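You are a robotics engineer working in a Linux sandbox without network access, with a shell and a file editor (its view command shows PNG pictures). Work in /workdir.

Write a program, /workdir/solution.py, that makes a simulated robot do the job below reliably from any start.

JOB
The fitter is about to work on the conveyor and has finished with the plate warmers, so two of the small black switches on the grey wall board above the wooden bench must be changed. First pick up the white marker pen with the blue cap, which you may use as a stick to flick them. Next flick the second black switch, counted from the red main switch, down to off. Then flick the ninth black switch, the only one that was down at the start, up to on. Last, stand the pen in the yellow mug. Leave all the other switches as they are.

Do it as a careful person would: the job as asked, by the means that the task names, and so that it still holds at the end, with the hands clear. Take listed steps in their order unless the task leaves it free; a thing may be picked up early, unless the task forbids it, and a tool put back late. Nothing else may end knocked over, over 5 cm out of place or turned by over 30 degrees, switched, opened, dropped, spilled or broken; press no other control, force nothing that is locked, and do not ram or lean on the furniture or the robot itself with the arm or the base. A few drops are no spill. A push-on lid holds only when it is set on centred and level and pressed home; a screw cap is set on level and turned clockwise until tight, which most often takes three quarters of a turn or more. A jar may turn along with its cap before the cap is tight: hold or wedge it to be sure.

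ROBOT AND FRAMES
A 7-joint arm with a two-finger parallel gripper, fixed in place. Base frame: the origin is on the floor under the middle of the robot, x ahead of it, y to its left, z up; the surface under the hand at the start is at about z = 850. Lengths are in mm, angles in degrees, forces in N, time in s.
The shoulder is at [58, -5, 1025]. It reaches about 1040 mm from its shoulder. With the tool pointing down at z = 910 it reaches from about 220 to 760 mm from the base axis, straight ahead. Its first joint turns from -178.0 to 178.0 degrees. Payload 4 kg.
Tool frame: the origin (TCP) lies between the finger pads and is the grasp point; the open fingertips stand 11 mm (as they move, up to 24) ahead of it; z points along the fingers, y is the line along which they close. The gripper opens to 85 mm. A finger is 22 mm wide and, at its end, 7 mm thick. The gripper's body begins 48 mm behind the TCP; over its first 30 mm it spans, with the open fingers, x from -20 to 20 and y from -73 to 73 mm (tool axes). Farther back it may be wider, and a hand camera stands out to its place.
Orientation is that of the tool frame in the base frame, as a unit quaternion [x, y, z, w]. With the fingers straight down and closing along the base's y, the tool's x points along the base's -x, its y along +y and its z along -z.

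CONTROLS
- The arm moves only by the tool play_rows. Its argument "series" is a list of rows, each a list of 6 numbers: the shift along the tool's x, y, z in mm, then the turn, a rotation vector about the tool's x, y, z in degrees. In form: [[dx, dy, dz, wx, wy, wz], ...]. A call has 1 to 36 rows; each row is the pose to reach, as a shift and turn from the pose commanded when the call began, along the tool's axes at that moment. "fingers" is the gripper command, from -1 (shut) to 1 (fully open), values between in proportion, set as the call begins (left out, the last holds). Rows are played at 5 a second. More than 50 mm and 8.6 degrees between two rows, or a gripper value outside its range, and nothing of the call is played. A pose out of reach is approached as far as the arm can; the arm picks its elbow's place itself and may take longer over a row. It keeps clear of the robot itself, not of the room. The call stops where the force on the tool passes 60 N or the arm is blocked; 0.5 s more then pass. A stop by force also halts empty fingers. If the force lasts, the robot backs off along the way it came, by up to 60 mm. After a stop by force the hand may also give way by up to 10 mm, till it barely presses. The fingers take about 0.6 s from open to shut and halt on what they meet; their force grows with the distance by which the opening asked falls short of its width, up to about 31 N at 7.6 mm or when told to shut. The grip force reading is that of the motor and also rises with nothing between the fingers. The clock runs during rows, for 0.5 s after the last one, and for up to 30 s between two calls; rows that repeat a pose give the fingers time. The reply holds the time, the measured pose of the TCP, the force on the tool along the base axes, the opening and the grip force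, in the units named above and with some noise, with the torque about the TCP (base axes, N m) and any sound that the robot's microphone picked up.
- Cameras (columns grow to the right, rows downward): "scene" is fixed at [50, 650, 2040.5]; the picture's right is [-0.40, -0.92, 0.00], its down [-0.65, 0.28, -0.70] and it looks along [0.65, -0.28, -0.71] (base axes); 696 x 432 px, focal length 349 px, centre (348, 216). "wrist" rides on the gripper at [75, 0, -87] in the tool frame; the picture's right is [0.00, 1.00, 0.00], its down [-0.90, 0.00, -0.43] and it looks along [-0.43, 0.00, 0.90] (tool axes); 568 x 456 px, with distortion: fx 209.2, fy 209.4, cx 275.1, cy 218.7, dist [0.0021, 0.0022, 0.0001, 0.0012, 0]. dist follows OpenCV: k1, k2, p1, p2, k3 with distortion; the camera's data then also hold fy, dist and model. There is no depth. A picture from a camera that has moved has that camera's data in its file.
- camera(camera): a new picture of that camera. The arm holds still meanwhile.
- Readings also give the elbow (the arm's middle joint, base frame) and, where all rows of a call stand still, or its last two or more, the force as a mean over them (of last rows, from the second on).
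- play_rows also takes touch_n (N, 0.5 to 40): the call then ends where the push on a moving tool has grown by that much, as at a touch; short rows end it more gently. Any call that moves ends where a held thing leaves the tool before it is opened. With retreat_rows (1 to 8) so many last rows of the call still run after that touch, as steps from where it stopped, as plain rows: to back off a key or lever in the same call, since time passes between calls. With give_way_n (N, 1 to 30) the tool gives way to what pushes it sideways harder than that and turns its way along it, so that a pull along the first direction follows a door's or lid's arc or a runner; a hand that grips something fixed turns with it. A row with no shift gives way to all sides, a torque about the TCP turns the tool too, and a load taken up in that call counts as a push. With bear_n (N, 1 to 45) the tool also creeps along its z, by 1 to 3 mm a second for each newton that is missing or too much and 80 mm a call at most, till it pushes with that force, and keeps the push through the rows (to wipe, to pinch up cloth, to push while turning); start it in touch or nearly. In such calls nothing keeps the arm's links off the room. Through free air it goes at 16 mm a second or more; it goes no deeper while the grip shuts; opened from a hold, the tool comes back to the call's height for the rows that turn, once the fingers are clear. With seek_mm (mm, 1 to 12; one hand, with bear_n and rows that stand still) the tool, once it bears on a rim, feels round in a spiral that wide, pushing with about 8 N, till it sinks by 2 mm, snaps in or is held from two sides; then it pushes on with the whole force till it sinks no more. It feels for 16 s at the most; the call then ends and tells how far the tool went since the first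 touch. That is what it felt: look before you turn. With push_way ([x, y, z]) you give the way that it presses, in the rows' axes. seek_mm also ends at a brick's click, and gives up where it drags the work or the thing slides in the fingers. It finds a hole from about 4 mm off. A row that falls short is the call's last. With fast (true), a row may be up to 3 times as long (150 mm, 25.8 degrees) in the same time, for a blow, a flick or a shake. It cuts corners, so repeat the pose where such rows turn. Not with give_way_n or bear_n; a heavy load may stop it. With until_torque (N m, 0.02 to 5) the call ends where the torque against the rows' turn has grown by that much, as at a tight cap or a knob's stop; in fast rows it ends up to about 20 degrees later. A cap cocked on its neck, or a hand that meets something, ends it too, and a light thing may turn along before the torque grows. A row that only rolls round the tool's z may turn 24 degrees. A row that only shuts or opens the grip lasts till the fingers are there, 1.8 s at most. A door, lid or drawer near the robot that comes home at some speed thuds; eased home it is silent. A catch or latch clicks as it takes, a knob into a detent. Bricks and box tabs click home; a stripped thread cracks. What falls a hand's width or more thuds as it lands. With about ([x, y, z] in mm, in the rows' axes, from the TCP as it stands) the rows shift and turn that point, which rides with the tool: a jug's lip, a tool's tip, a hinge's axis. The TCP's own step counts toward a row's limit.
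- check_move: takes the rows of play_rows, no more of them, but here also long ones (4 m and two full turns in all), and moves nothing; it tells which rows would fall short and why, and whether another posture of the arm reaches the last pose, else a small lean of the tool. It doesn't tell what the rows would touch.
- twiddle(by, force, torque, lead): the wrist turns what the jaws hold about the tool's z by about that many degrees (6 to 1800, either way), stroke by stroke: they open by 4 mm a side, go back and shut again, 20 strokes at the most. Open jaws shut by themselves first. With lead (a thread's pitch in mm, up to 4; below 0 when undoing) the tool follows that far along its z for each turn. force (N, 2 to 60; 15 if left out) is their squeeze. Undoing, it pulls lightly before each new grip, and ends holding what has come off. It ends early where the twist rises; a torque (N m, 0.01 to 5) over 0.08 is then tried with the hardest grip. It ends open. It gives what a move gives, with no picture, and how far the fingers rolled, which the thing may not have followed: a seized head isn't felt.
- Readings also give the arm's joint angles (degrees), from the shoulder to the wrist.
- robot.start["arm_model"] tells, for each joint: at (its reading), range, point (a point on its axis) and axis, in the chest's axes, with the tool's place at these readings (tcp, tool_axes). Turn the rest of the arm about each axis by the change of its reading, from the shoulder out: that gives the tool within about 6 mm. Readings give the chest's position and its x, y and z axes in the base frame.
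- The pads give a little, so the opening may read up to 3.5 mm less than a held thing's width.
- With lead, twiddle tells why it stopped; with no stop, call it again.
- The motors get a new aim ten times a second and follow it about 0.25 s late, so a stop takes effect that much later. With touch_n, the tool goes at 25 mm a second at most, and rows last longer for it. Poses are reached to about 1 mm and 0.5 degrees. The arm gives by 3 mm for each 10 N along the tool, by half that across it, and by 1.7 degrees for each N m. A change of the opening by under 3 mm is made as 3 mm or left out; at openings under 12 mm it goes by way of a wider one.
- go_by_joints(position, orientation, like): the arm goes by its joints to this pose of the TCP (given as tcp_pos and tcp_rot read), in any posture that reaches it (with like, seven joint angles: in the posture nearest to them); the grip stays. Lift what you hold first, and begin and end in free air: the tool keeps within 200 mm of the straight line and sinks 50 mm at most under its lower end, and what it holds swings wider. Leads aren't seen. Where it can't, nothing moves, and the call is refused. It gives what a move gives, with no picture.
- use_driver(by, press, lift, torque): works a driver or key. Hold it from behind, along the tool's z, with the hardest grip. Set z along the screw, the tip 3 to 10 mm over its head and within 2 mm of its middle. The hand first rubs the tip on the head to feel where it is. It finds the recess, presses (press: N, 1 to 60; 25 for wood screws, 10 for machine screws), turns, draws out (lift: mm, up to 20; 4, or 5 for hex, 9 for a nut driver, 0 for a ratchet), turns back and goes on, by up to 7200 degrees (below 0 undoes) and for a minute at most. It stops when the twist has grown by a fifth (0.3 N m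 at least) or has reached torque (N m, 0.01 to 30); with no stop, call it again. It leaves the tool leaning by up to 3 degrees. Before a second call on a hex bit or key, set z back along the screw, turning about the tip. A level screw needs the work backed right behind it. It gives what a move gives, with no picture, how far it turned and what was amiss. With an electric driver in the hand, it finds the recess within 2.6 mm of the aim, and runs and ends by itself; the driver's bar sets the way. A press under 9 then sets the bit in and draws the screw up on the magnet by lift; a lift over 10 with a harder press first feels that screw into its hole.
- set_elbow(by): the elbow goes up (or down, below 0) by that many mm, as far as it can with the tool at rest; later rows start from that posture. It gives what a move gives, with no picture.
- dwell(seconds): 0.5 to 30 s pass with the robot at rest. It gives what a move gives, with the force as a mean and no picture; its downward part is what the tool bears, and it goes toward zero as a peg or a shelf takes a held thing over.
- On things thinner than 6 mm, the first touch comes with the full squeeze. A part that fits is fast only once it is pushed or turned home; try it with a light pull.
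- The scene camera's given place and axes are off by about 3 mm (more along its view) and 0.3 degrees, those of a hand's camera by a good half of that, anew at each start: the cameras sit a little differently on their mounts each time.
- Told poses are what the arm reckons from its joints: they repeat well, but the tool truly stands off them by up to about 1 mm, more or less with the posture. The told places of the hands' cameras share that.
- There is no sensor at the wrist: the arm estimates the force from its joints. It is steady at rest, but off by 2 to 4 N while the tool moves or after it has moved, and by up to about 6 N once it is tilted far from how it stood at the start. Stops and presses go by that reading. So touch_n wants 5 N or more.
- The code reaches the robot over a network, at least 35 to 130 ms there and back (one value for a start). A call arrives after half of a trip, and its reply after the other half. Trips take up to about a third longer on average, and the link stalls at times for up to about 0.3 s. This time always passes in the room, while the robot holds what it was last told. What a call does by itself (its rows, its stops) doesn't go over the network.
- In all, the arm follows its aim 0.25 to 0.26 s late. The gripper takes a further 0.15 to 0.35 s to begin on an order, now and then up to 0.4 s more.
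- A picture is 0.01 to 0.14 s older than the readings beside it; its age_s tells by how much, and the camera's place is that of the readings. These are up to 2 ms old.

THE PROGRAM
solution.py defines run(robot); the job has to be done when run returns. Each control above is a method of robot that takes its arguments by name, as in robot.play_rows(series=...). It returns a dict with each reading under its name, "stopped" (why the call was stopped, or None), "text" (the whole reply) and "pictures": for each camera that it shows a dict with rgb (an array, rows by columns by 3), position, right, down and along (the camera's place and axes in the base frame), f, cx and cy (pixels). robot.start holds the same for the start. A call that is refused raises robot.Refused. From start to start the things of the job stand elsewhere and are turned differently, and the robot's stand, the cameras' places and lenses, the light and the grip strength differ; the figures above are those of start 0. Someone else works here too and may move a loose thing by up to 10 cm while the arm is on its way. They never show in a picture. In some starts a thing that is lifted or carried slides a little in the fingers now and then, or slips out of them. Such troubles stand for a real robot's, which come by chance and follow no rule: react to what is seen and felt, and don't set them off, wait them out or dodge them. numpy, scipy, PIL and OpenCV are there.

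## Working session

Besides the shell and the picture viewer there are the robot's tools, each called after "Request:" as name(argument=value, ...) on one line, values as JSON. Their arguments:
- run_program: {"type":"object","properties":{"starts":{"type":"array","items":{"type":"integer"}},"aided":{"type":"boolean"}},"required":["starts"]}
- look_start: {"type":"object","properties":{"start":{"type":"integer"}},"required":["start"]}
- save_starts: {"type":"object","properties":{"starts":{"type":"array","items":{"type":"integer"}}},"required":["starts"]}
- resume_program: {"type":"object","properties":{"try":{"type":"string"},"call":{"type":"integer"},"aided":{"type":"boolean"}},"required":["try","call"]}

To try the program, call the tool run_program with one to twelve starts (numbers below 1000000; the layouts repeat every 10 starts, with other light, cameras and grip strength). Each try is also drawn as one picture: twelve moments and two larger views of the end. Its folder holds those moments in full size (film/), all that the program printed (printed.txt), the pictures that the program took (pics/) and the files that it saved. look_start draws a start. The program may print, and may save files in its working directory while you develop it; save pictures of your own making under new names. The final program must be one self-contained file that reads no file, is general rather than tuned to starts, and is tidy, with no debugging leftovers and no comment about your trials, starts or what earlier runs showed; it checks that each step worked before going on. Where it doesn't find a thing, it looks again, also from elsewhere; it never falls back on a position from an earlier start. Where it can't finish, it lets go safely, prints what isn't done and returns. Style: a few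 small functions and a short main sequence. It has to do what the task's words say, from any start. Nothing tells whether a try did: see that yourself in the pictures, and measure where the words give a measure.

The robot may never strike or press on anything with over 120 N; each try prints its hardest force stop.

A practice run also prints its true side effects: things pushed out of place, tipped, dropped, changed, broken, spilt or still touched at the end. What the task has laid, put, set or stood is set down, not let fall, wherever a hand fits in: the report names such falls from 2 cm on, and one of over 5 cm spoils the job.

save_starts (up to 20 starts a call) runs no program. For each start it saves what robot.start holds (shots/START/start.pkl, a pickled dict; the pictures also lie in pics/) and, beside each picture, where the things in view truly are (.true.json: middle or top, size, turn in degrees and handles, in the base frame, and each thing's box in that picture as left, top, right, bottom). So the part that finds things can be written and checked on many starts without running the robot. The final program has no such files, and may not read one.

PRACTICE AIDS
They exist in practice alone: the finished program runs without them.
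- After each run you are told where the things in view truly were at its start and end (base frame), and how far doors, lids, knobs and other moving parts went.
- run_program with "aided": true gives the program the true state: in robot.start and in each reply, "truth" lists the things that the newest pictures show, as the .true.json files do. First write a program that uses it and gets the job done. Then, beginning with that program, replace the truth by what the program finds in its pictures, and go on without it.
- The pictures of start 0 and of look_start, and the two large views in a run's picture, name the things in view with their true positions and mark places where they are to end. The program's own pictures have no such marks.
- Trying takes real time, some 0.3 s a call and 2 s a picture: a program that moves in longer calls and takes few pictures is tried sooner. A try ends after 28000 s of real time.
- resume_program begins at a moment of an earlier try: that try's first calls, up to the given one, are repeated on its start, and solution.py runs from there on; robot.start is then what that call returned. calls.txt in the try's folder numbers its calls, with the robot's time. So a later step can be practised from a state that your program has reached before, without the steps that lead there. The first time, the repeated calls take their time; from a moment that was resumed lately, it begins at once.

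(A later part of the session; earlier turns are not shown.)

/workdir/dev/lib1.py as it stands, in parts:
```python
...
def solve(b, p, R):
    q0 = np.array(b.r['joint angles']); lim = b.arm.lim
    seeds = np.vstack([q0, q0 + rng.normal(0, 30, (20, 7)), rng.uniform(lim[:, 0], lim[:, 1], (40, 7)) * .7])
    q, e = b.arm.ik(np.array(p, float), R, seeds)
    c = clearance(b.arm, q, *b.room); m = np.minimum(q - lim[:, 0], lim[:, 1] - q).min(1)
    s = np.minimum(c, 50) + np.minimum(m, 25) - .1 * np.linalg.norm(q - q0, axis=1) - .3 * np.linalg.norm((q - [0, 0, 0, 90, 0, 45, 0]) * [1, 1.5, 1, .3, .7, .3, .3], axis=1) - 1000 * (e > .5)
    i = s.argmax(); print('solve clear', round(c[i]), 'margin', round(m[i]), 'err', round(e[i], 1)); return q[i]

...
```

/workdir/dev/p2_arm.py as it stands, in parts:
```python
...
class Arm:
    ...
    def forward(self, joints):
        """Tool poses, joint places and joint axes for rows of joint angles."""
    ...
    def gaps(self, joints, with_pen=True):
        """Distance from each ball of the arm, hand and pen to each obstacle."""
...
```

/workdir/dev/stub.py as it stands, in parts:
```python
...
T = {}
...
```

Request:
run_program(starts=[1,3,4,5,6,7,8,9,10], aided=true)

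```text
start 1: the program ran to its end; ended at 132 s after 97 calls; force stops 0; side effects: none; picture: runs/008_start1/film.png
truly, at the start (base frame, mm): marker pen middle [473.0, 116.0, 859.0], turned -123.0 degrees; conveyor breaker middle [700.0, 334.0, 1443.0], turned to 60.0 degrees (shut 0.0, open 60.0); warmers breaker middle [700.0, -72.0, 1427.0], turned to -0.0 degrees (shut 0.0, open 60.0); mug middle [334.0, 394.0, 896.0], turned 165.0 degrees; test pump lever middle [630.0, -173.0, 1160.0], turned to -0.0 degrees (shut 0.0, open 30.0); test pump bleed switch middle [539.0, -270.0, 900.0], turned to -0.0 degrees (shut 0.0, open 90.0); water pump pliers middle [310.0, -99.0, 858.0], turned 85.0 degrees; bench breaker middle [700.0, -130.0, 1443.0], turned to 60.0 degrees (shut 0.0, open 60.0); potwash breaker middle [700.0, -14.0, 1443.0], turned to 60.0 degrees (shut 0.0, open 60.0); crushers breaker middle [700.0, -188.0, 1443.0], turned to 60.0 degrees (shut 0.0, open 60.0); tape measure middle [320.0, -350.0, 883.0], turned -60.0 degrees; lift breaker middle [700.0, 44.0, 1443.0], turned to 60.0 degrees (shut 0.0, open 60.0); baler breaker middle [700.0, -246.0, 1443.0], turned to 60.0 degrees (shut 0.0, open 60.0); cold tap middle [649.0, 235.0, 936.0], turned -90.0 degrees; cutlery breaker middle [700.0, 102.0, 1443.0], turned to 60.0 degrees (shut 0.0, open 60.0)
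truly, at the end (base frame, mm): marker pen middle [419.0, 496.0, 861.0], turned -38.0 degrees; conveyor breaker middle [700.0, 334.0, 1427.0], turned to -0.0 degrees (shut 0.0, open 60.0); warmers breaker middle [700.0, -72.0, 1427.0], turned to 1.7 degrees (shut 0.0, open 60.0); mug middle [334.0, 394.0, 896.0], turned 165.0 degrees; standpipe middle [480.0, 345.0, 985.0], turned 0.0 degrees; water pump pliers middle [310.0, -99.0, 858.0], turned 85.0 degrees; standpipe middle [480.0, 420.0, 985.0], turned 0.0 degrees; test pump lever middle [630.0, -173.0, 1160.0], turned to -0.0 degrees (shut 0.0, open 30.0); cold tap middle [649.0, 235.0, 936.0], turned -90.0 degrees; standpipe middle [480.0, 495.0, 985.0], turned 0.0 degrees
truly, parts that move: conveyor breaker turns from 0 (shut) to 60 (open) degrees: 60 at the start, -0 to 60 on the way, -0 at the end; warmers breaker turns from 0 (shut) to 60 (open) degrees: -0 at the start, -0 to 2.4 on the way, 1.7 at the end; test pump lever turns from 0 (shut) to 30 (open) degrees: -0 at the start, -0 to -0 on the way, -0 at the end; test pump bleed switch turns from 0 (shut) to 90 (open) degrees: -0 at the start, -0 to -0 on the way, -0 at the end; bench breaker turns from 0 (shut) to 60 (open) degrees: 60 at the start, 60 to 60 on the way, 60 at the end; potwash breaker turns from 0 (shut) to 60 (open) degrees: 60 at the start, 60 to 60 on the way, 60 at the end; crushers breaker turns from 0 (shut) to 60 (open) degrees: 60 at the start, 60 to 60 on the way, 60 at the end; lift breaker turns from 0 (shut) to 60 (open) degrees: 60 at the start, 60 to 60 on the way, 60 at the end
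STOP 30.5 stopped in row 7: the force on the tool changed by [449.9, 81.1, 873.9] [-0.9, -0.7, -0.5]
shut 877.0 [ 0.17  0.   -0.98] | z 875.7 F [-1.4, -0.1, -0.2] w 23.2 
  hold 46.8 [37.2 -1.  18.7] [38.5  0.  23.8] 2.0 95 23.2
  hold 48.1 [36.3  0.1 18.7] [37.2  0.  23.8] 1.0 95 23.2
[-20 -21 21 F1][-16 -21 21 F6][-12 -20 21 F10][-8 -20 23 F14][-4 -19 24 F18][0 -14 27 F16][4 -11 29 F15][8 -7 30 F15][12 7 26 F7]
  hold 59.1 [38.  -0.4 18.5] [36.3  0.  23.8] 1.0 96 23.2
  hold 62.0 [37.5 -0.9 18.3] [38.   0.  23.8] 179.0 87 23.2
  hold 71.3 [38.4 -0.8 19.4] [37.5  0.  23.8] -1.0 96 23.2
  hold 72.9 [38.  -1.  18.9] [38.4  0.  23.8] -1.0 96 23.2
[-20 -20 20 F-0][-16 -20 20 F-6][-12 -19 19 F-16][-8 -19 19 F-17][-4 -19 18 F-17][0 -19 17 F-18][4 -19 16 F-18][8 -19 14 F-17][12 -19 13 F-18]STOP 83.0 stopped in row 1: the arm was blocked; the command [676.7, -74.8, 1309.7] [-1.0, -1.3, -5.4]
[16 -19 11 F-5]STOP 84.5 stopped in row 2: the arm was blocked; the command [677.1, -74.6, 1310.4] [-1.7, -0.6, -5.8]
[20 -19 9 F-6]STOP 86.0 stopped in row 2: the arm was blocked; the command [677.0, -76.4, 1310.9] [-1.7, 0.4, -5.1]
[24 -19 8 F-5]STOP 87.6 stopped in row 2: the arm was blocked; the command [677.0, -76.4, 1311.3] [0.4, -1.4, -5.4]
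[28 -19 7 F-5]
  hold 91.4 [34.4 -0.1 17.1] [38.   0.  23.8] 1.0 100 23.2
  hold 98.0 [30.5 -1.1 16.8] [34.4  0.  23.8] 9.0 91 23.2
  hold 106.5 [28.  -0.4 15.8] [30.5  0.  23.8] -120.0 30 23.2
  hold 115.4 [27.4  1.2 15.8] [28.   0.  23.8] -1.0 68 23.2
STOP 118.5 stopped in row 12: the force on the tool changed b [347.4, 390.1, 1032.9] [-0.8, -2.2, 0.2]
floor 960.7221425881132 | z 1032.9 F [-0.8, -2.2, 0.2] w 23.2

start 3: the program ran to its end; ended at 116 s after 88 calls; force stops 0; side effects: none; picture: runs/008_start3/film.png
truly, at the start (base frame, mm): marker pen middle [498.0, 17.0, 859.0], turned 168.0 degrees; conveyor breaker middle [750.0, 234.0, 1443.0], turned to 60.0 degrees (shut 0.0, open 60.0); warmers breaker middle [750.0, -172.0, 1427.0], turned to -0.0 degrees (shut 0.0, open 60.0); mug middle [381.0, 301.0, 896.0], turned 163.0 degrees; standpipe middle [530.0, 245.0, 985.0], turned 0.0 degrees; standpipe middle [530.0, 320.0, 985.0], turned 0.0 degrees; water pump pliers middle [360.0, -199.0, 858.0], turned 85.0 degrees; cold tap middle [699.0, 135.0, 936.0], turned -90.0 degrees; standpipe middle [530.0, 395.0, 985.0], turned 0.0 degrees; test pump lever middle [680.0, -273.0, 1160.0], turned to -0.0 degrees (shut 0.0, open 30.0)
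truly, at the end (base frame, mm): marker pen middle [400.0, 307.0, 920.0], turned 89.0 degrees; conveyor breaker middle [750.0, 234.0, 1427.0], turned to -0.0 degrees (shut 0.0, open 60.0); warmers breaker middle [750.0, -172.0, 1443.0], turned to 60.0 degrees (shut 0.0, open 60.0); mug middle [381.0, 301.0, 896.0], turned 163.0 degrees; standpipe middle [530.0, 245.0, 985.0], turned 0.0 degrees; water pump pliers middle [360.0, -199.0, 858.0], turned 85.0 degrees; standpipe middle [530.0, 320.0, 985.0], turned 0.0 degrees; test pump lever middle [680.0, -273.0, 1160.0], turned to -0.0 degrees (shut 0.0, open 30.0); cold tap middle [699.0, 135.0, 936.0], turned -90.0 degrees
truly, parts that move: conveyor breaker turns from 0 (shut) to 60 (open) degrees: 60 at the start, -0 to 60 on the way, -0 at the end; warmers breaker turns from 0 (shut) to 60 (open) degrees: -0 at the start, -0 to 60 on the way, 60 at the end; test pump lever turns from 0 (shut) to 30 (open) degrees: -0 at the start, -0 to -0 on the way, -0 at the end; top small parts chest drawer slides from 0 (shut) to 315 (open) mm: 0 at the start, 0 to 0 on the way, 0 at the end; top fittings chest drawer slides from 0 (shut) to 315 (open) mm: 0 at the start, 0 to 0 on the way, 0 at the end; cutlery breaker turns from 0 (shut) to 60 (open) degrees: 60 at the start, 60 to 60 on the way, 60 at the end; lift breaker turns from 0 (shut) to 60 (open) degrees: 60 at the start, 60 to 60 on the way, 60 at the end; glasswashers breaker turns from 0 (shut) to 60 (open) degrees: 60 at the start, 60 to 60 on the way, 60 at the end
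STOP 27.4 stopped in row 7: the force on the tool changed by [456.1, 25.8, 874.2] [0.7, 1.2, 1.7]
shut 877.0 [ 0.17  0.   -0.98] | z 876.4 F [1.3, 1.4, -1.0] w 23.2 
[-20 -20 20 F3][-16 -20 21 F7][-12 -19 22 F10][-8 -16 24 F11][-4 -11 26 F10][0 -8 26 F10][4 5 24 F5]
FOLLOW FAILED [[26.0, 12.0, -30.0, 93.0, 105.0, 58.0, -106.0], [11.0, 11.0, -20.0, 103.0, 83.0, 19.0, -76.0], [-6.0, 5.0, -4.0, 112.0, 61.0, -21.0, -51.0], [-26.0, 11.0, 7.0, 119.0, 39.0, -59.0, -31.0]] [10.0, 10.8, -21.5, 103.3, 84.2, 19.7, -77.2]
[-20 -21 21 F0][-16 -21 20 F-8][-12 -19 19 F-13][-8 -8 23 F-8][-4 -7 23 F-7][0 -6 23 F-10][4 -6 23 F-15][8 8 26 F-6]
  hold 76.4 [37.3 -0.1 21.5] [37.1  0.  24.5] 2.0 93 23.2
  hold 82.7 [36.9  0.3 21.4] [37.3  0.  24.5] 179.0 83 23.2
  hold 99.7 [38.4 -0.7 21.7] [37.2  0.  24.5] 90.0 73 23.2
STOP 105.8 stopped in row 26: the force on the tool changed b [397.3, 296.1, 966.3] [2.2, 1.5, 1.6]
floor 969.2807448918888 | z 966.3 F [2.2, 1.5, 1.6] w 23.2

start 4: the program ran to its end; ended at 139 s after 99 calls; force stops 0; side effects: none; picture: runs/008_start4/film.png
truly, at the start (base frame, mm): marker pen middle [428.0, 183.0, 859.0], turned -37.0 degrees; conveyor breaker middle [650.0, 434.0, 1443.0], turned to 60.0 degrees (shut 0.0, open 60.0); warmers breaker middle [650.0, 28.0, 1427.0], turned to -0.0 degrees (shut 0.0, open 60.0); mug middle [443.0, 311.0, 896.0], turned 71.0 degrees; test pump lever middle [580.0, -73.0, 1160.0], turned to -0.0 degrees (shut 0.0, open 30.0); water pump pliers middle [260.0, 1.0, 858.0], turned 85.0 degrees; test pump bleed switch middle [489.0, -170.0, 900.0], turned to -0.0 degrees (shut 0.0, open 90.0); tape measure middle [270.0, -250.0, 883.0], turned -60.0 degrees; bench breaker middle [650.0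, -30.0, 1443.0], turned to 60.0 degrees (shut 0.0, open 60.0); crushers breaker middle [650.0, -88.0, 1443.0], turned to 60.0 degrees (shut 0.0, open 60.0); baler breaker middle [650.0, -146.0, 1443.0], turned to 60.0 degrees (shut 0.0, open 60.0); potwash breaker middle [650.0, 86.0, 1443.0], turned to 60.0 degrees (shut 0.0, open 60.0)
truly, at the end (base frame, mm): marker pen middle [441.0, 305.0, 918.0], turned -93.0 degrees; conveyor breaker middle [650.0, 434.0, 1427.0], turned to -0.0 degrees (shut 0.0, open 60.0); warmers breaker middle [650.0, 28.0, 1443.0], turned to 60.0 degrees (shut 0.0, open 60.0); mug middle [443.0, 311.0, 896.0], turned 71.0 degrees; water pump pliers middle [260.0, 1.0, 858.0], turned 85.0 degrees; test pump lever middle [580.0, -73.0, 1160.0], turned to -0.0 degrees (shut 0.0, open 30.0); standpipe middle [430.0, 445.0, 985.0], turned 0.0 degrees; standpipe middle [430.0, 520.0, 985.0], turned 0.0 degrees; cold tap middle [599.0, 335.0, 936.0], turned -90.0 degrees
truly, parts that move: conveyor breaker turns from 0 (shut) to 60 (open) degrees: 60 at the start, -0 to 60 on the way, -0 at the end; warmers breaker turns from 0 (shut) to 60 (open) degrees: -0 at the start, -0 to 60 on the way, 60 at the end; test pump lever turns from 0 (shut) to 30 (open) degrees: -0 at the start, -0 to -0 on the way, -0 at the end; test pump bleed switch turns from 0 (shut) to 90 (open) degrees: -0 at the start, -0 to -0 on the way, -0 at the end; bench breaker turns from 0 (shut) to 60 (open) degrees: 60 at the start, 60 to 60 on the way, 60 at the end; crushers breaker turns from 0 (shut) to 60 (open) degrees: 60 at the start, 60 to 60 on the way, 60 at the end; baler breaker turns from 0 (shut) to 60 (open) degrees: 60 at the start, 60 to 60 on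 the way, 60 at the end; potwash breaker turns from 0 (shut) to 60 (open) degrees: 60 at the start, 60 to 60 on the way, 60 at the end
STOP 41.4 stopped in row 7: the force on the tool changed by [394.5, 201.4, 876.8] [-0.3, 0.7, 2.5]
shut 879.3 [ 0.   -0.19 -0.98] | z 879.2 F [-0.2, 0.3, 0.3] w 18.4 
[-20 -21 20 F0][-16 -20 20 F6][-12 -20 21 F10][-8 -19 21 F15][-4 -16 24 F14][0 -12 26 F15][4 -8 27 F15][8 4 25 F6]
FOLLOW FAILED [[41.0, 17.0, -38.0, 89.0, 103.0, 80.0, -103.0], [17.0, 11.0, -30.0, 105.0, 64.0, 43.0, -67.0], [9.0, -4.0, -20.0, 117.0, 27.0, 6.0, -29.0], [-9.0, -17.0, -13.0, 131.0, -8.0, -25.0, 3.0]] [17.5, 11.2, -29.3, 104.9, 64.3, 43.0, -66.7]
[-20 -20 20 F-0][-16 -20 19 F-9][-12 -20 18 F-15][-8 -20 17 F-15][-4 -20 17 F-17][0 -20 16 F-17][4 -19 16 F-16][8 12 26 F-1]
  hold 97.4 [37.3 -1.7 17.3] [38.2 -0.  20.8] -180.0 96 17.7
  hold 102.8 [36.8 -2.  17.8] [37.3 -0.  20.8] 179.0 96 17.7
  hold 111.1 [37.3 -1.3 17.4] [36.8 -0.  20.8] 60.0 31 17.7
  hold 120.6 [37.5 -1.4 16.9] [37.3 -0.  20.8] -90.0 71 17.7
STOP 126.7 stopped in row 26: the force on the tool changed b [437.0, 291.0, 961.6] [-0.7, -2.1, 1.3]
floor 966.6167365978926 | z 961.6 F [-0.7, -2.1, 1.3] w 17.7

start 5: the program ran to its end; ended at 121 s after 88 calls; force stops 0; side effects: none; picture: runs/008_start5/film.png
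truly, at the start (base frame, mm): marker pen middle [475.0, 32.0, 859.0], turned -4.0 degrees; conveyor breaker middle [750.0, 234.0, 1443.0], turned to 60.0 degrees (shut 0.0, open 60.0); warmers breaker middle [750.0, -172.0, 1427.0], turned to -0.0 degrees (shut 0.0, open 60.0); mug middle [417.0, 285.0, 896.0], turned 137.0 degrees; standpipe middle [530.0, 245.0, 985.0], turned 0.0 degrees; standpipe middle [530.0, 320.0, 985.0], turned 0.0 degrees; water pump pliers middle [360.0, -199.0, 858.0], turned 85.0 degrees; cold tap middle [699.0, 135.0, 936.0], turned -90.0 degrees; standpipe middle [530.0, 395.0, 985.0], turned 0.0 degrees; test pump lever middle [680.0, -273.0, 1160.0], turned to -0.0 degrees (shut 0.0, open 30.0)
truly, at the end (base frame, mm): marker pen middle [438.0, 270.0, 918.0], turned 165.0 degrees; conveyor breaker middle [750.0, 234.0, 1427.0], turned to -0.0 degrees (shut 0.0, open 60.0); warmers breaker middle [750.0, -172.0, 1443.0], turned to 60.0 degrees (shut 0.0, open 60.0); mug middle [417.0, 285.0, 896.0], turned 137.0 degrees; standpipe middle [530.0, 245.0, 985.0], turned 0.0 degrees; water pump pliers middle [360.0, -199.0, 858.0], turned 85.0 degrees; standpipe middle [530.0, 320.0, 985.0], turned 0.0 degrees; test pump lever middle [680.0, -273.0, 1160.0], turned to -0.0 degrees (shut 0.0, open 30.0); cold tap middle [699.0, 135.0, 936.0], turned -90.0 degrees
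truly, parts that move: conveyor breaker turns from 0 (shut) to 60 (open) degrees: 60 at the start, -0 to 60 on the way, -0 at the end; warmers breaker turns from 0 (shut) to 60 (open) degrees: -0 at the start, -0 to 60 on the way, 60 at the end; test pump lever turns from 0 (shut) to 30 (open) degrees: -0 at the start, -0 to -0 on the way, -0 at the end; top small parts chest drawer slides from 0 (shut) to 315 (open) mm: 0 at the start, 0 to 0 on the way, 0 at the end; top fittings chest drawer slides from 0 (shut) to 315 (open) mm: 0 at the start, 0 to 0 on the way, 0 at the end; cutlery breaker turns from 0 (shut) to 60 (open) degrees: 60 at the start, 60 to 60 on the way, 60 at the end; glasswashers breaker turns from 0 (shut) to 60 (open) degrees: 60 at the start, 60 to 60 on the way, 60 at the end; lift breaker turns from 0 (shut) to 60 (open) degrees: 60 at the start, 60 to 60 on the way, 60 at the end
STOP 27.5 stopped in row 7: the force on the tool changed by [432.5, 34.9, 874.9] [-1.0, 0.2, 1.4]
shut 877.0 [ 0.17  0.   -0.98] | z 877.1 F [0.0, -0.2, -0.4] w 17.5 
  hold 42.7 [35.  -2.2 23.5] [38.  0. 25.] 178.0 91 17.5
[-20 -20 20 F-2][-16 -20 20 F2][-12 -19 21 F4][-8 -16 23 F6][-4 -12 25 F6][0 -8 26 F5][4 4 25 F-1]
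FOLLOW FAILED [[26.0, 12.0, -30.0, 94.0, 105.0, 58.0, -107.0], [11.0, 10.0, -17.0, 105.0, 81.0, 17.0, -83.0], [-5.0, 11.0, -5.0, 114.0, 62.0, -21.0, -58.0], [-23.0, 10.0, 11.0, 119.0, 40.0, -58.0, -32.0]] [10.2, 9.9, -18.3, 104.8, 80.4, 17.7, -81.9]
[-20 -21 20 F-2][-16 -19 19 F-8][-12 -18 20 F-15][-8 -10 23 F-11][-4 -6 24 F-9][0 -5 23 F-13][4 4 25 F-4]
  hold 102.7 [37.2 -1.6 21.6] [35.5  0.  25. ] 165.0 73 17.5
STOP 108.8 stopped in row 26: the force on the tool changed b [428.0, 273.7, 965.4] [-2.8, 0.4, 1.1]
floor 967.9311858582055 | z 965.4 F [-2.8, 0.4, 1.1] w 17.5

start 6: the program ran to its end; ended at 133 s after 97 calls; force stops 0; side effects: none; picture: runs/008_start6/film.png
truly, at the start (base frame, mm): marker pen middle [515.0, -67.0, 859.0], turned 78.0 degrees; conveyor breaker middle [750.0, 284.0, 1443.0], turned to 60.0 degrees (shut 0.0, open 60.0); warmers breaker middle [750.0, -122.0, 1427.0], turned to -0.0 degrees (shut 0.0, open 60.0); mug middle [382.0, 234.0, 896.0], turned 127.0 degrees; standpipe middle [530.0, 295.0, 985.0], turned 0.0 degrees; cold tap middle [699.0, 185.0, 936.0], turned -90.0 degrees; test pump lever middle [680.0, -223.0, 1160.0], turned to -0.0 degrees (shut 0.0, open 30.0); standpipe middle [530.0, 370.0, 985.0], turned 0.0 degrees; water pump pliers middle [360.0, -149.0, 858.0], turned 85.0 degrees; hot tap middle [699.0, 295.0, 936.0], turned -90.0 degrees; cutlery breaker middle [750.0, 52.0, 1443.0], turned to 60.0 degrees (shut 0.0, open 60.0); glasswashers breaker middle [750.0, 110.0, 1443.0], turned to 60.0 degrees (shut 0.0, open 60.0); lift breaker middle [750.0, -6.0, 1443.0], turned to 60.0 degrees (shut 0.0, open 60.0); extractor breaker middle [750.0, 168.0, 1443.0], turned to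 60.0 degrees (shut 0.0, open 60.0); potwash breaker middle [750.0, -64.0, 1443.0], turned to 60.0 degrees (shut 0.0, open 60.0); standpipe middle [530.0, 445.0, 985.0], turned 0.0 degrees
truly, at the end (base frame, mm): marker pen middle [389.0, 230.0, 919.0], turned -74.0 degrees; conveyor breaker middle [750.0, 284.0, 1427.0], turned to -0.0 degrees (shut 0.0, open 60.0); warmers breaker middle [750.0, -122.0, 1427.0], turned to 1.7 degrees (shut 0.0, open 60.0); mug middle [382.0, 234.0, 896.0], turned 127.0 degrees; standpipe middle [530.0, 295.0, 985.0], turned 0.0 degrees; water pump pliers middle [360.0, -149.0, 858.0], turned 85.0 degrees; standpipe middle [530.0, 370.0, 985.0], turned 0.0 degrees; test pump lever middle [680.0, -223.0, 1160.0], turned to -0.0 degrees (shut 0.0, open 30.0); cold tap middle [699.0, 185.0, 936.0], turned -90.0 degrees
truly, parts that move: conveyor breaker turns from 0 (shut) to 60 (open) degrees: 60 at the start, -0 to 60 on the way, -0 at the end; warmers breaker turns from 0 (shut) to 60 (open) degrees: -0 at the start, -0 to 2.6 on the way, 1.7 at the end; test pump lever turns from 0 (shut) to 30 (open) degrees: -0 at the start, -0 to -0 on the way, -0 at the end; cutlery breaker turns from 0 (shut) to 60 (open) degrees: 60 at the start, 60 to 60 on the way, 60 at the end; glasswashers breaker turns from 0 (shut) to 60 (open) degrees: 60 at the start, 60 to 60 on the way, 60 at the end; lift breaker turns from 0 (shut) to 60 (open) degrees: 60 at the start, 60 to 60 on the way, 60 at the end; extractor breaker turns from 0 (shut) to 60 (open) degrees: 60 at the start, 60 to 60 on the way, 60 at the end; potwash breaker turns from 0 (shut) to 60 (open) degrees: 60 at the start, 60 to 60 on the way, 60 at the end
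STOP 33.5 stopped in row 7: the force on the tool changed by [505.3, -103.7, 875.7] [-1.4, 0.7, -0.2]
shut 877.7 [ 0.    0.1  -0.99] | z 877.6 F [-0.5, 0.5, -0.5] w 17.9 
[-20 -20 20 F2][-16 -20 20 F4][-12 -20 20 F8][-8 -19 21 F13][-4 -18 23 F17][0 -17 25 F18][4 -12 27 F16][8 -9 28 F17][12 -5 29 F16][16 8 27 F8]
  hold 62.6 [38.  -1.4 19.5] [35.2  0.  18.9] 17.0 89 17.6
[-20 -21 20 F-1][-16 -21 19 F-6][-12 -20 18 F-13][-8 -19 18 F-14][-4 -20 17 F-13][0 -20 17 F-14][4 -20 17 F-14][8 -20 16 F-13][12 -20 16 F-14]STOP 85.7 stopped in row 1: the arm was blocked; the command [720.9, -120.1, 1313.4] [-2.6, -1.3, -5.3]
[16 -20 14 F-5]STOP 87.2 stopped in row 2: the arm was blocked; the command [720.4, -119.7, 1313.7] [0.3, -0.1, -4.6]
[20 -20 14 F-5]STOP 88.6 stopped in row 2: the arm was blocked; the command [719.4, -119.8, 1314.3] [-1.2, 0.2, -6.0]
[24 -20 13 F-6]STOP 90.1 stopped in row 2: the arm was blocked; the command [719.0, -119.7, 1314.5] [-2.9, 0.3, -4.0]
[28 -20 13 F-4]
STOP 121.2 stopped in row 26: the force on the tool changed b [393.0, 218.1, 963.9] [-3.5, 0.9, 1.8]
floor 966.0622949064357 | z 963.9 F [-3.5, 0.9, 1.8] w 17.6

start 7: the program ran to its end; ended at 125 s after 93 calls; force stops 0; side effects: none; picture: runs/008_start7/film.png
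truly, at the start (base frame, mm): marker pen middle [479.0, -18.0, 859.0], turned 112.0 degrees; conveyor breaker middle [700.0, 284.0, 1443.0], turned to 60.0 degrees (shut 0.0, open 60.0); warmers breaker middle [700.0, -122.0, 1427.0], turned to -0.0 degrees (shut 0.0, open 60.0); mug middle [430.0, 164.0, 896.0], turned 102.0 degrees; standpipe middle [480.0, 295.0, 985.0], turned 0.0 degrees; cold tap middle [649.0, 185.0, 936.0], turned -90.0 degrees; test pump lever middle [630.0, -223.0, 1160.0], turned to -0.0 degrees (shut 0.0, open 30.0); standpipe middle [480.0, 370.0, 985.0], turned 0.0 degrees; hot tap middle [649.0, 295.0, 936.0], turned -90.0 degrees; cutlery breaker middle [700.0, 52.0, 1443.0], turned to 60.0 degrees (shut 0.0, open 60.0); glasswashers breaker middle [700.0, 110.0, 1443.0], turned to 60.0 degrees (shut 0.0, open 60.0); lift breaker middle [700.0, -6.0, 1443.0], turned to 60.0 degrees (shut 0.0, open 60.0); water pump pliers middle [310.0, -149.0, 858.0], turned 85.0 degrees; extractor breaker middle [700.0, 168.0, 1443.0], turned to 60.0 degrees (shut 0.0, open 60.0); potwash breaker middle [700.0, -64.0, 1443.0], turned to 60.0 degrees (shut 0.0, open 60.0); disposer breaker middle [700.0, 226.0, 1443.0], turned to 60.0 degrees (shut 0.0, open 60.0)
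truly, at the end (base frame, mm): marker pen middle [440.0, 156.0, 920.0], turned 72.0 degrees; conveyor breaker middle [700.0, 284.0, 1427.0], turned to -0.0 degrees (shut 0.0, open 60.0); warmers breaker middle [700.0, -122.0, 1443.0], turned to 60.0 degrees (shut 0.0, open 60.0); mug middle [430.0, 164.0, 896.0], turned 101.0 degrees; standpipe middle [480.0, 295.0, 985.0], turned 0.0 degrees; water pump pliers middle [310.0, -149.0, 858.0], turned 85.0 degrees; standpipe middle [480.0, 370.0, 985.0], turned 0.0 degrees; test pump lever middle [630.0, -223.0, 1160.0], turned to -0.0 degrees (shut 0.0, open 30.0); cold tap middle [649.0, 185.0, 936.0], turned -90.0 degrees
truly, parts that move: conveyor breaker turns from 0 (shut) to 60 (open) degrees: 60 at the start, -0 to 60 on the way, -0 at the end; warmers breaker turns from 0 (shut) to 60 (open) degrees: -0 at the start, -0 to 60 on the way, 60 at the end; test pump lever turns from 0 (shut) to 30 (open) degrees: -0 at the start, -0 to -0 on the way, -0 at the end; cutlery breaker turns from 0 (shut) to 60 (open) degrees: 60 at the start, 60 to 60 on the way, 60 at the end; glasswashers breaker turns from 0 (shut) to 60 (open) degrees: 60 at the start, 60 to 60 on the way, 60 at the end; lift breaker turns from 0 (shut) to 60 (open) degrees: 60 at the start, 60 to 60 on the way, 60 at the end; extractor breaker turns from 0 (shut) to 60 (open) degrees: 60 at the start, 60 to 60 on the way, 60 at the end; potwash breaker turns from 0 (shut) to 60 (open) degrees: 60 at the start, 60 to 60 on the way, 60 at the end
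STOP 29.6 stopped in row 7: the force on the tool changed by [463.1, 16.1, 874.8] [2.3, -0.4, 1.8]
shut 877.7 [ 0.   -0.1  -0.99] | z 877.0 F [1.8, -1.0, -0.3] w 24.1 
[-20 -20 21 F2][-16 -20 21 F6][-12 -20 21 F10][-8 -20 22 F13][-4 -18 24 F16][0 -14 27 F14][4 -10 29 F15][8 -6 30 F15][12 8 26 F4]
FOLLOW FAILED [[30.0, 16.0, -39.0, 91.0, 104.0, 71.0, -104.0], [21.0, 12.0, -19.0, 106.0, 93.0, 38.0, -84.0], [9.0, 5.0, 2.0, 118.0, 66.0, -3.0, -55.0], [-5.0, -5.0, 23.0, 123.0, 48.0, -39.0, -39.0]] [20.5, 11.7, -19.6, 105.6, 92.9, 38.4, -83.9]
[-20 -20 20 F-2][-16 -20 20 F-8][-12 -15 20 F-9][-8 -9 22 F-9][-4 -6 22 F-9][0 -5 22 F-14][4 1 24 F2]
  hold 86.2 [36.   0.3 14.4] [37.2 -0.  18.1] 1.0 93 23.3
  hold 91.7 [36.1  0.6 14.7] [36.  -0.  18.1] 3.0 93 23.3
  hold 98.9 [36.1 -0.1 14.1] [36.1 -0.  18.1] -150.0 31 23.3
STOP 113.0 stopped in row 26: the force on the tool changed b [433.5, 145.6, 962.6] [2.4, 0.7, 1.6]
floor 964.8484154459715 | z 962.6 F [2.4, 0.7, 1.6] w 23.3

start 8: the program ran to its end; ended at 144 s after 104 calls; force stops 0; side effects: none; picture: runs/008_start8/film.png
truly, at the start (base frame, mm): marker pen middle [499.0, -7.0, 859.0], turned 37.0 degrees; conveyor breaker middle [750.0, 234.0, 1443.0], turned to 60.0 degrees (shut 0.0, open 60.0); warmers breaker middle [750.0, -172.0, 1427.0], turned to -0.0 degrees (shut 0.0, open 60.0); mug middle [418.0, 230.0, 896.0], turned 44.0 degrees; standpipe middle [530.0, 245.0, 985.0], turned 0.0 degrees; water pump pliers middle [360.0, -199.0, 858.0], turned 85.0 degrees; standpipe middle [530.0, 320.0, 985.0], turned 0.0 degrees; cold tap middle [699.0, 135.0, 936.0], turned -90.0 degrees; test pump lever middle [680.0, -273.0, 1160.0], turned to -0.0 degrees (shut 0.0, open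 30.0); standpipe middle [530.0, 395.0, 985.0], turned 0.0 degrees
truly, at the end (base frame, mm): marker pen middle [404.0, 221.0, 924.0], turned -54.0 degrees; conveyor breaker middle [750.0, 234.0, 1427.0], turned to -0.0 degrees (shut 0.0, open 60.0); warmers breaker middle [750.0, -172.0, 1443.0], turned to 60.0 degrees (shut 0.0, open 60.0); mug middle [418.0, 230.0, 896.0], turned 44.0 degrees; standpipe middle [530.0, 245.0, 985.0], turned 0.0 degrees; water pump pliers middle [360.0, -199.0, 858.0], turned 85.0 degrees; standpipe middle [530.0, 320.0, 985.0], turned 0.0 degrees; test pump lever middle [680.0, -273.0, 1160.0], turned to -0.0 degrees (shut 0.0, open 30.0); cold tap middle [699.0, 135.0, 936.0], turned -90.0 degrees; standpipe middle [530.0, 395.0, 985.0], turned 0.0 degrees
truly, parts that move: conveyor breaker turns from 0 (shut) to 60 (open) degrees: 60 at the start, -0 to 60 on the way, -0 at the end; warmers breaker turns from 0 (shut) to 60 (open) degrees: -0 at the start, -0 to 60 on the way, 60 at the end; test pump lever turns from 0 (shut) to 30 (open) degrees: -0 at the start, -0 to -0 on the way, -0 at the end; glasswashers breaker turns from 0 (shut) to 60 (open) degrees: 60 at the start, 60 to 60 on the way, 60 at the end; cutlery breaker turns from 0 (shut) to 60 (open) degrees: 60 at the start, 60 to 60 on the way, 60 at the end; extractor breaker turns from 0 (shut) to 60 (open) degrees: 60 at the start, 60 to 60 on the way, 60 at the end; lift breaker turns from 0 (shut) to 60 (open) degrees: 60 at the start, 60 to 60 on the way, 60 at the end; disposer breaker turns from 0 (shut) to 60 (open) degrees: 60 at the start, 60 to 60 on the way, 60 at the end
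STOP 30.1 stopped in row 7: the force on the tool changed by [467.4, -28.0, 874.7] [-0.1, -0.6, 0.1]
shut 877.7 [ 0.    0.1  -0.99] | z 877.1 F [-0.6, -0.1, -0.1] w 17.6 
STOP 34.6 stopped in row 4: the held thing left the tool; th [461.6, -20.7, 961.2] [0.6, 0.4, -1.8]
the pen slipped out of the fingers
STOP 47.7 stopped in row 7: the force on the tool changed by [475.2, -53.6, 874.5] [-0.1, -0.9, 0.3]
shut 877.7 [ 0.    0.1  -0.99] | z 876.8 F [-0.2, -0.1, -1.0] w 18.1 
[-20 -21 20 F1][-16 -20 20 F5][-12 -19 21 F8][-8 -16 23 F7][-4 -13 24 F9][0 -8 26 F6][4 -5 26 F8][8 5 25 F4]
  hold 79.7 [35.   0.8 16.7] [37.6  0.  18. ] 2.0 92 17.6
FOLLOW FAILED [[28.0, 12.0, -28.0, 93.0, 104.0, 58.0, -106.0], [-30.0, 3.0, -7.0, 115.0, 26.0, -31.0, -22.0]] [-2.9, 7.6, -19.7, 103.9, 65.3, 14.3, -64.3]
  hold 92.0 [32.   0.9 18.1] [35.  0. 18.] 14.0 93 17.6
[-20 -20 21 F-1][-16 -19 19 F-5][-12 -17 18 F-13][-8 -8 22 F-9][-4 -6 23 F-10][0 3 25 F-1]
STOP 131.2 stopped in row 26: the force on the tool changed b [405.8, 214.7, 958.0] [-2.5, 0.0, -0.8]
floor 960.166113748649 | z 958.0 F [-2.5, 0.0, -0.8] w 17.6

start 9: the program ran to its end; ended at 143 s after 107 calls; force stops 0; side effects: none; picture: runs/008_start9/film.png
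truly, at the start (base frame, mm): marker pen middle [394.0, -229.0, 859.0], turned -56.0 degrees; conveyor breaker middle [696.0, -294.0, 1443.0], turned to 60.0 degrees (shut 0.0, open 60.0); warmers breaker middle [409.0, -581.0, 1427.0], turned to -0.0 degrees (shut 0.0, open 60.0); mug middle [420.0, -21.0, 896.0], turned 133.0 degrees; standpipe middle [548.0, -131.0, 985.0], turned -45.0 degrees; standpipe middle [601.0, -78.0, 985.0], turned -45.0 degrees; standpipe middle [654.0, -25.0, 985.0], turned -45.0 degrees; standpipe middle [707.0, 28.0, 985.0], turned -45.0 degrees; hot tap middle [667.0, -250.0, 936.0], turned -135.0 degrees; cold tap middle [589.0, -328.0, 936.0], turned -135.0 degrees
truly, at the end (base frame, mm): marker pen middle [442.0, -30.0, 919.0], turned -128.0 degrees; conveyor breaker middle [696.0, -294.0, 1427.0], turned to -0.0 degrees (shut 0.0, open 60.0); mug middle [420.0, -21.0, 896.0], turned 133.0 degrees; standpipe middle [548.0, -131.0, 985.0], turned -45.0 degrees; water pump pliers middle [114.0, -325.0, 858.0], turned 40.0 degrees; standpipe middle [601.0, -78.0, 985.0], turned -45.0 degrees; test pump lever middle [288.0, -603.0, 1160.0], turned to -0.0 degrees (shut 0.0, open 30.0); cold tap middle [589.0, -328.0, 936.0], turned -135.0 degrees
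truly, parts that move: conveyor breaker turns from 0 (shut) to 60 (open) degrees: 60 at the start, -0 to 60 on the way, -0 at the end; warmers breaker turns from 0 (shut) to 60 (open) degrees: -0 at the start, -0 to 60 on the way, 60 at the end; dishwasher breaker turns from 0 (shut) to 60 (open) degrees: 60 at the start, 60 to 60 on the way, 60 at the end; main breaker turns from 0 (shut) to 60 (open) degrees: 60 at the start, 60 to 60 on the way, 60 at the end; test pump lever turns from 0 (shut) to 30 (open) degrees: -0 at the start, -0 to -0 on the way, -0 at the end; cutlery breaker turns from 0 (shut) to 60 (open) degrees: 60 at the start, 60 to 60 on the way, 60 at the end; glasswashers breaker turns from 0 (shut) to 60 (open) degrees: 60 at the start, 60 to 60 on the way, 60 at the end; lift breaker turns from 0 (shut) to 60 (open) degrees: 60 at the start, 60 to 60 on the way, 60 at the end
STOP 28.4 stopped in row 7: the force on the tool changed by [369.8, -193.9, 874.2] [1.3, 1.8, 1.8]
shut 877.0 [ 0.17  0.   -0.98] | z 876.7 F [-0.5, 0.4, 0.7] w 17.6 
STOP 33.0 stopped in row 4: the held thing left the tool; th [362.6, -181.5, 965.8] [2.6, 0.7, 0.8]
the pen slipped out of the fingers
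STOP 47.9 stopped in row 7: the force on the tool changed by [349.7, -165.1, 875.1] [0.9, 0.7, 0.8]
shut 877.7 [ 0.    0.1  -0.99] | z 877.7 F [2.0, 1.0, 0.2] w 18.0 
  hold 60.4 [38.2 -2.7 16.8] [38.   0.  18.8] 102.0 90 18.0
  hold 61.7 [38.2 -2.9 17.1] [38.2  0.  18.8] 102.0 90 17.6
[-20 -21 20 F2][-16 -20 20 F7][-12 -19 21 F10][-8 -18 22 F13][-4 -13 25 F13][0 -10 26 F12][4 -5 27 F12][8 4 25 F7]
  hold 74.5 [38.5 -2.8 16.8] [39.1  0.  18.8] 94.0 90 17.6
[-20 -21 20 F1][-16 -21 19 F-6][-12 -20 19 F-14][-8 -20 19 F-16][-4 -19 18 F-20][0 -6 23 F-13][4 -6 23 F-17][8 -6 21 F-20][12 -6 21 F-24][16 22 28 F2]
  hold 99.1 [36.1 -2.7 12. ] [38.3  0.  18.8] 135.0 96 17.6
  hold 106.5 [36.2 -2.6 11.9] [36.1  0.  18.8] 135.0 96 17.6
  hold 115.4 [35.5 -2.3 12.8] [36.2  0.  18.8] -45.0 31 17.6
  hold 123.9 [37.5 -1.6 15.1] [35.5  0.  18.8] -120.0 74 17.6
STOP 129.9 stopped in row 26: the force on the tool changed b [430.0, -36.0, 962.4] [2.0, 3.7, 1.1]
floor 964.3737393783608 | z 962.4 F [2.0, 3.7, 1.1] w 17.6

start 10: the program ran to its end; ended at 141 s after 100 calls; force stops 0; side effects: none; picture: runs/008_start10/film.png
truly, at the start (base frame, mm): marker pen middle [436.0, -65.0, 859.0], turned -153.0 degrees; conveyor breaker middle [650.0, 334.0, 1443.0], turned to 60.0 degrees (shut 0.0, open 60.0); warmers breaker middle [650.0, -72.0, 1427.0], turned to -0.0 degrees (shut 0.0, open 60.0); mug middle [382.0, 186.0, 896.0], turned 53.0 degrees; test pump lever middle [580.0, -173.0, 1160.0], turned to -0.0 degrees (shut 0.0, open 30.0); cold tap middle [599.0, 235.0, 936.0], turned -90.0 degrees; standpipe middle [430.0, 345.0, 985.0], turned 0.0 degrees; hot tap middle [599.0, 345.0, 936.0], turned -90.0 degrees; cutlery breaker middle [650.0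, 102.0, 1443.0], turned to 60.0 degrees (shut 0.0, open 60.0); lift breaker middle [650.0, 44.0, 1443.0], turned to 60.0 degrees (shut 0.0, open 60.0); glasswashers breaker middle [650.0, 160.0, 1443.0], turned to 60.0 degrees (shut 0.0, open 60.0); potwash breaker middle [650.0, -14.0, 1443.0], turned to 60.0 degrees (shut 0.0, open 60.0); standpipe middle [430.0, 420.0, 985.0], turned 0.0 degrees; extractor breaker middle [650.0, 218.0, 1443.0], turned to 60.0 degrees (shut 0.0, open 60.0); water pump pliers middle [260.0, -99.0, 858.0], turned 85.0 degrees; disposer breaker middle [650.0, 276.0, 1443.0], turned to 60.0 degrees (shut 0.0, open 60.0)
truly, at the end (base frame, mm): marker pen middle [372.0, 186.0, 924.0], turned 89.0 degrees; conveyor breaker middle [650.0, 334.0, 1427.0], turned to -0.0 degrees (shut 0.0, open 60.0); warmers breaker middle [650.0, -72.0, 1427.0], turned to 1.7 degrees (shut 0.0, open 60.0); mug middle [382.0, 186.0, 896.0], turned 53.0 degrees; standpipe middle [430.0, 345.0, 985.0], turned 0.0 degrees; water pump pliers middle [260.0, -99.0, 858.0], turned 85.0 degrees; standpipe middle [430.0, 420.0, 985.0], turned 0.0 degrees; test pump lever middle [580.0, -173.0, 1160.0], turned to -0.0 degrees (shut 0.0, open 30.0); cold tap middle [599.0, 235.0, 936.0], turned -90.0 degrees
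truly, parts that move: conveyor breaker turns from 0 (shut) to 60 (open) degrees: 60 at the start, -0 to 60 on the way, -0 at the end; warmers breaker turns from 0 (shut) to 60 (open) degrees: -0 at the start, -0 to 3.4 on the way, 1.7 at the end; test pump lever turns from 0 (shut) to 30 (open) degrees: -0 at the start, -0 to -0 on the way, -0 at the end; cutlery breaker turns from 0 (shut) to 60 (open) degrees: 60 at the start, 60 to 60 on the way, 60 at the end; lift breaker turns from 0 (shut) to 60 (open) degrees: 60 at the start, 60 to 60 on the way, 60 at the end; glasswashers breaker turns from 0 (shut) to 60 (open) degrees: 60 at the start, 60 to 60 on the way, 60 at the end; potwash breaker turns from 0 (shut) to 60 (open) degrees: 60 at the start, 60 to 60 on the way, 60 at the end; extractor breaker turns from 0 (shut) to 60 (open) degrees: 60 at the start, 60 to 60 on the way, 60 at the end
STOP 34.7 stopped in row 7: the force on the tool changed by [401.3, -80.3, 874.8] [0.4, 0.3, 2.0]
shut 877.7 [ 0.    0.1  -0.99] | z 877.4 F [0.5, 0.3, 0.6] w 20.8 
  hold 39.2 [35.2  1.  32.3] [37.9 -0.  18.6] -155.0 46 20.8
  hold 49.6 [35.7  1.2 32.3] [35.2 -0.  18.6] -180.0 77 20.8
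  hold 51.1 [37.9  2.6 26.8] [35.7 -0.  18.6] -179.0 85 20.0
[-20 -20 20 F-3][-16 -19 20 F2][-12 -19 21 F7][-8 -18 21 F11][-4 -14 24 F10][0 -10 25 F10][4 -8 26 F13][8 -6 27 F14][12 8 26 F1]
  hold 61.8 [38.3  0.7 27.2] [37.9 -0.  18.6] -179.0 85 19.6
  hold 67.5 [37.6  1.2 27. ] [38.3 -0.  18.6] -179.0 85 19.6
FOLLOW FAILED [[44.0, 19.0, -36.0, 87.0, 103.0, 81.0, -102.0], [24.0, 12.0, -19.0, 109.0, 75.0, 41.0, -71.0], [19.0, -6.0, 2.0, 119.0, 56.0, 5.0, -42.0], [11.0, -17.0, 26.0, 131.0, 30.0, -27.0, -20.0]] [22.6, 12.1, -20.6, 108.9, 74.3, 40.7, -70.7]
  hold 80.4 [37.   1.2 28.7] [37.6 -0.  18.6] -180.0 85 19.2
  hold 82.0 [37.7  1.3 27.1] [37.  -0.  18.6] -180.0 86 19.2
[-20 -20 20 F-4][-16 -16 20 F-4][-12 -13 20 F-8][-8 -13 20 F-15][-4 -13 20 F-19][0 -12 20 F-19][4 -12 20 F-19][8 -12 20 F-18][12 -12 20 F-19][16 -12 19 F-19][20 -12 18 F-20]STOP 93.6 stopped in row 1: the arm was blocked; the command [617.5, -74.6, 1321.7] [-1.3, 0.7, -9.8]
[24 -11 18 F-10]STOP 95.1 stopped in row 2: the arm was blocked; the command [617.7, -74.7, 1321.9] [0.0, 0.1, -9.5]
[28 -11 17 F-10]
  hold 97.5 [37.3  1.5 25.8] [37.7 -0.  18.6] -177.0 86 19.2
  hold 103.4 [37.3  1.5 26. ] [37.3 -0.  18.6] -177.0 86 19.2
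  hold 112.2 [36.9  1.5 28.6] [37.3 -0.  18.6] -120.0 68 19.2
  hold 122.2 [36.5 -0.2 28.1] [36.9 -0.  18.6] 93.0 89 19.2
STOP 128.0 stopped in row 26: the force on the tool changed b [371.5, 169.6, 969.8] [0.5, -2.8, -1.2]
floor 965.6601344768077 | z 969.8 F [0.5, -2.8, -1.2] w 19.2
```

```bash
cd /workdir/dev && cat > data.py <<'E'
import glob,pickle,numpy as np,cv2,os,re
np.set_printoptions(precision=1,suppress=True,linewidth=170)
def load(src='p1_head.py p2_arm.py'):
    g={}; exec(''.join(open('/workdir/dev/'+f).read() for f in src.split()),g); return g
def looks(run): return [dict(pickle.load(open(f,'rb')),file=f) for f in sorted(glob.glob(f'/workdir/runs/{run}/look*.pkl'))]
class R:
    def __init__(s,i): s.start=pickle.load(open(f'/workdir/shots/{i}/start.pkl','rb'))
E
python3 - <<'E'
from data import *
g=load()
for i,F in ((1,17.5),(3,15),(4,16.5),(5,15),(6,13),(7,14),(9,24),(10,19)):
    L=[l for l in looks(f'008_start{i}') if l['where']=='flick']; arm=g['Arm'](R(i)); arm.room=L[0]['room']
    for l in (L[1],L[5]):
        q=np.array([l['reading']['joint angles']]); T,P,A=arm.forward(q)
        tip=T[0,:3,3]+20*T[0,:3,2]
        lev=(np.cross(tip-P[0],[0,0,1])*A[0]).sum(1)
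        print(i,F,q[0],lev.round(),'drift',np.abs(q-L[0 if l is L[1] else 4]['reading']['joint angles']).max().round())
for i,q in ((3,[-6,5,-4,112,61,-21,-51]),(4,[9,-4,-20,117,27,6,-29]),(5,[-5,11,-5,114,62,-21,-58]),(7,[9,5,2,118,66,-3,-55]),(8,[-30,3,-7,115,26,-31,-22]),(10,[19,-6,2,119,56,5,-42])):
    L=[l for l in looks(f'008_start{i}') if l['where']=='flick']; arm=g['Arm'](R(i)); arm.room=L[0]['room']; arm.pen=L[3]['pen']
    q=np.array([q],float); print(i,arm.gaps(q).min().round(),np.linalg.solve(arm.room,arm.forward(q)[0][0])[:3,3])
E
```

```text
1 17.5 [ 23.7  24.5 -39.9  64.6 -66.5 -58.9  90.9] [   0. -718.  -25. -453.  278.    5.   -0.] drift 11.0
1 17.5 [-15.2  11.1  -2.4 118.8  16.4 -51.4 -12.1] [   0. -634.  -21. -557.  -54. -317.   -0.] drift 13.0
3 15 [  6.8  20.4 -40.4  70.7 114.1  44.8 -95.3] [   0. -709.  -57. -527.  228.   31.    0.] drift 13.0
3 15 [-31.4  20.7  -7.6 105.1  32.4 -50.7 -23.9] [   0. -676.  -79. -550. -101. -297.    0.] drift 14.0
4 16.5 [ 51.4  31.  -21.1  39.6  92.4  67.3 -67.5] [   0. -703.   89. -400.  281. -126.   -0.] drift 12.0
4 16.5 [ 25.   -3.4  18.  122.1 -14.1 -29.6  13.3] [   0. -541.  -12. -602.   37. -321.   -0.] drift 14.0
5 15 [ 27.   16.4  -8.5  71.  105.4  35.6 -98.9] [   0. -717.   26. -579.  187.   51.   -0.] drift 13.0
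5 15 [ -5.5  20.5  26.8 105.9  34.6 -56.1 -36.9] [   0. -698.   33. -531. -162. -259.   -0.] drift 13.0
6 13 [ 27.7  22.5 -19.9  53.  -97.3 -46.1 111.7] [   0. -739.   21. -526.  221.  121.   -0.] drift 14.0
6 13 [ -5.5  11.8   5.9 105.3   2.9 -27.2  -3.6] [   0. -694.    9. -609.  -10. -329.   -0.] drift 13.0
7 14 [ 29.3  16.7 -21.2  60.9  84.4  49.8 -72.4] [   0. -693.   15. -515.  240. -100.   -0.] drift 11.0
7 14 [-12.1   7.   11.3 111.3  41.8 -36.6 -37.2] [   0. -647.   -3. -579. -119. -262.   -0.] drift 12.0
9 24 [ -5.2  13.3   4.5  64.6  72.5  37.5 -69.5] [   0. -657.   51. -576.  188. -115.    0.] drift 12.0
9 24 [-41.3  12.4  37.6 106.8  51.  -44.4 -50.5] [   0. -640.   42. -551. -178. -210.    0.] drift 12.0
10 19 [ 26.6  20.1 -42.8  60.4  97.5  64.7 -74.4] [   0. -673.  -17. -419.  287.  -88.    0.] drift 8.0
10 19 [ 46.8  -5.4  59.3 121.9  24.3 -30.9 -16.4] [   0. -348.  -44. -595.  -48. -316.    0.] drift 22.0
3 38.0 [-103.1 -274.3 1218.4]
4 35.0 [-137.  -301.9 1172.3]
5 35.0 [-100.7 -253.8 1136.4]
7 32.0 [ -97.1 -315.3 1109.7]
8 38.0 [-125.1 -520.5 1299.7]
10 37.0 [ -96.9 -317.6 1185.5]
```

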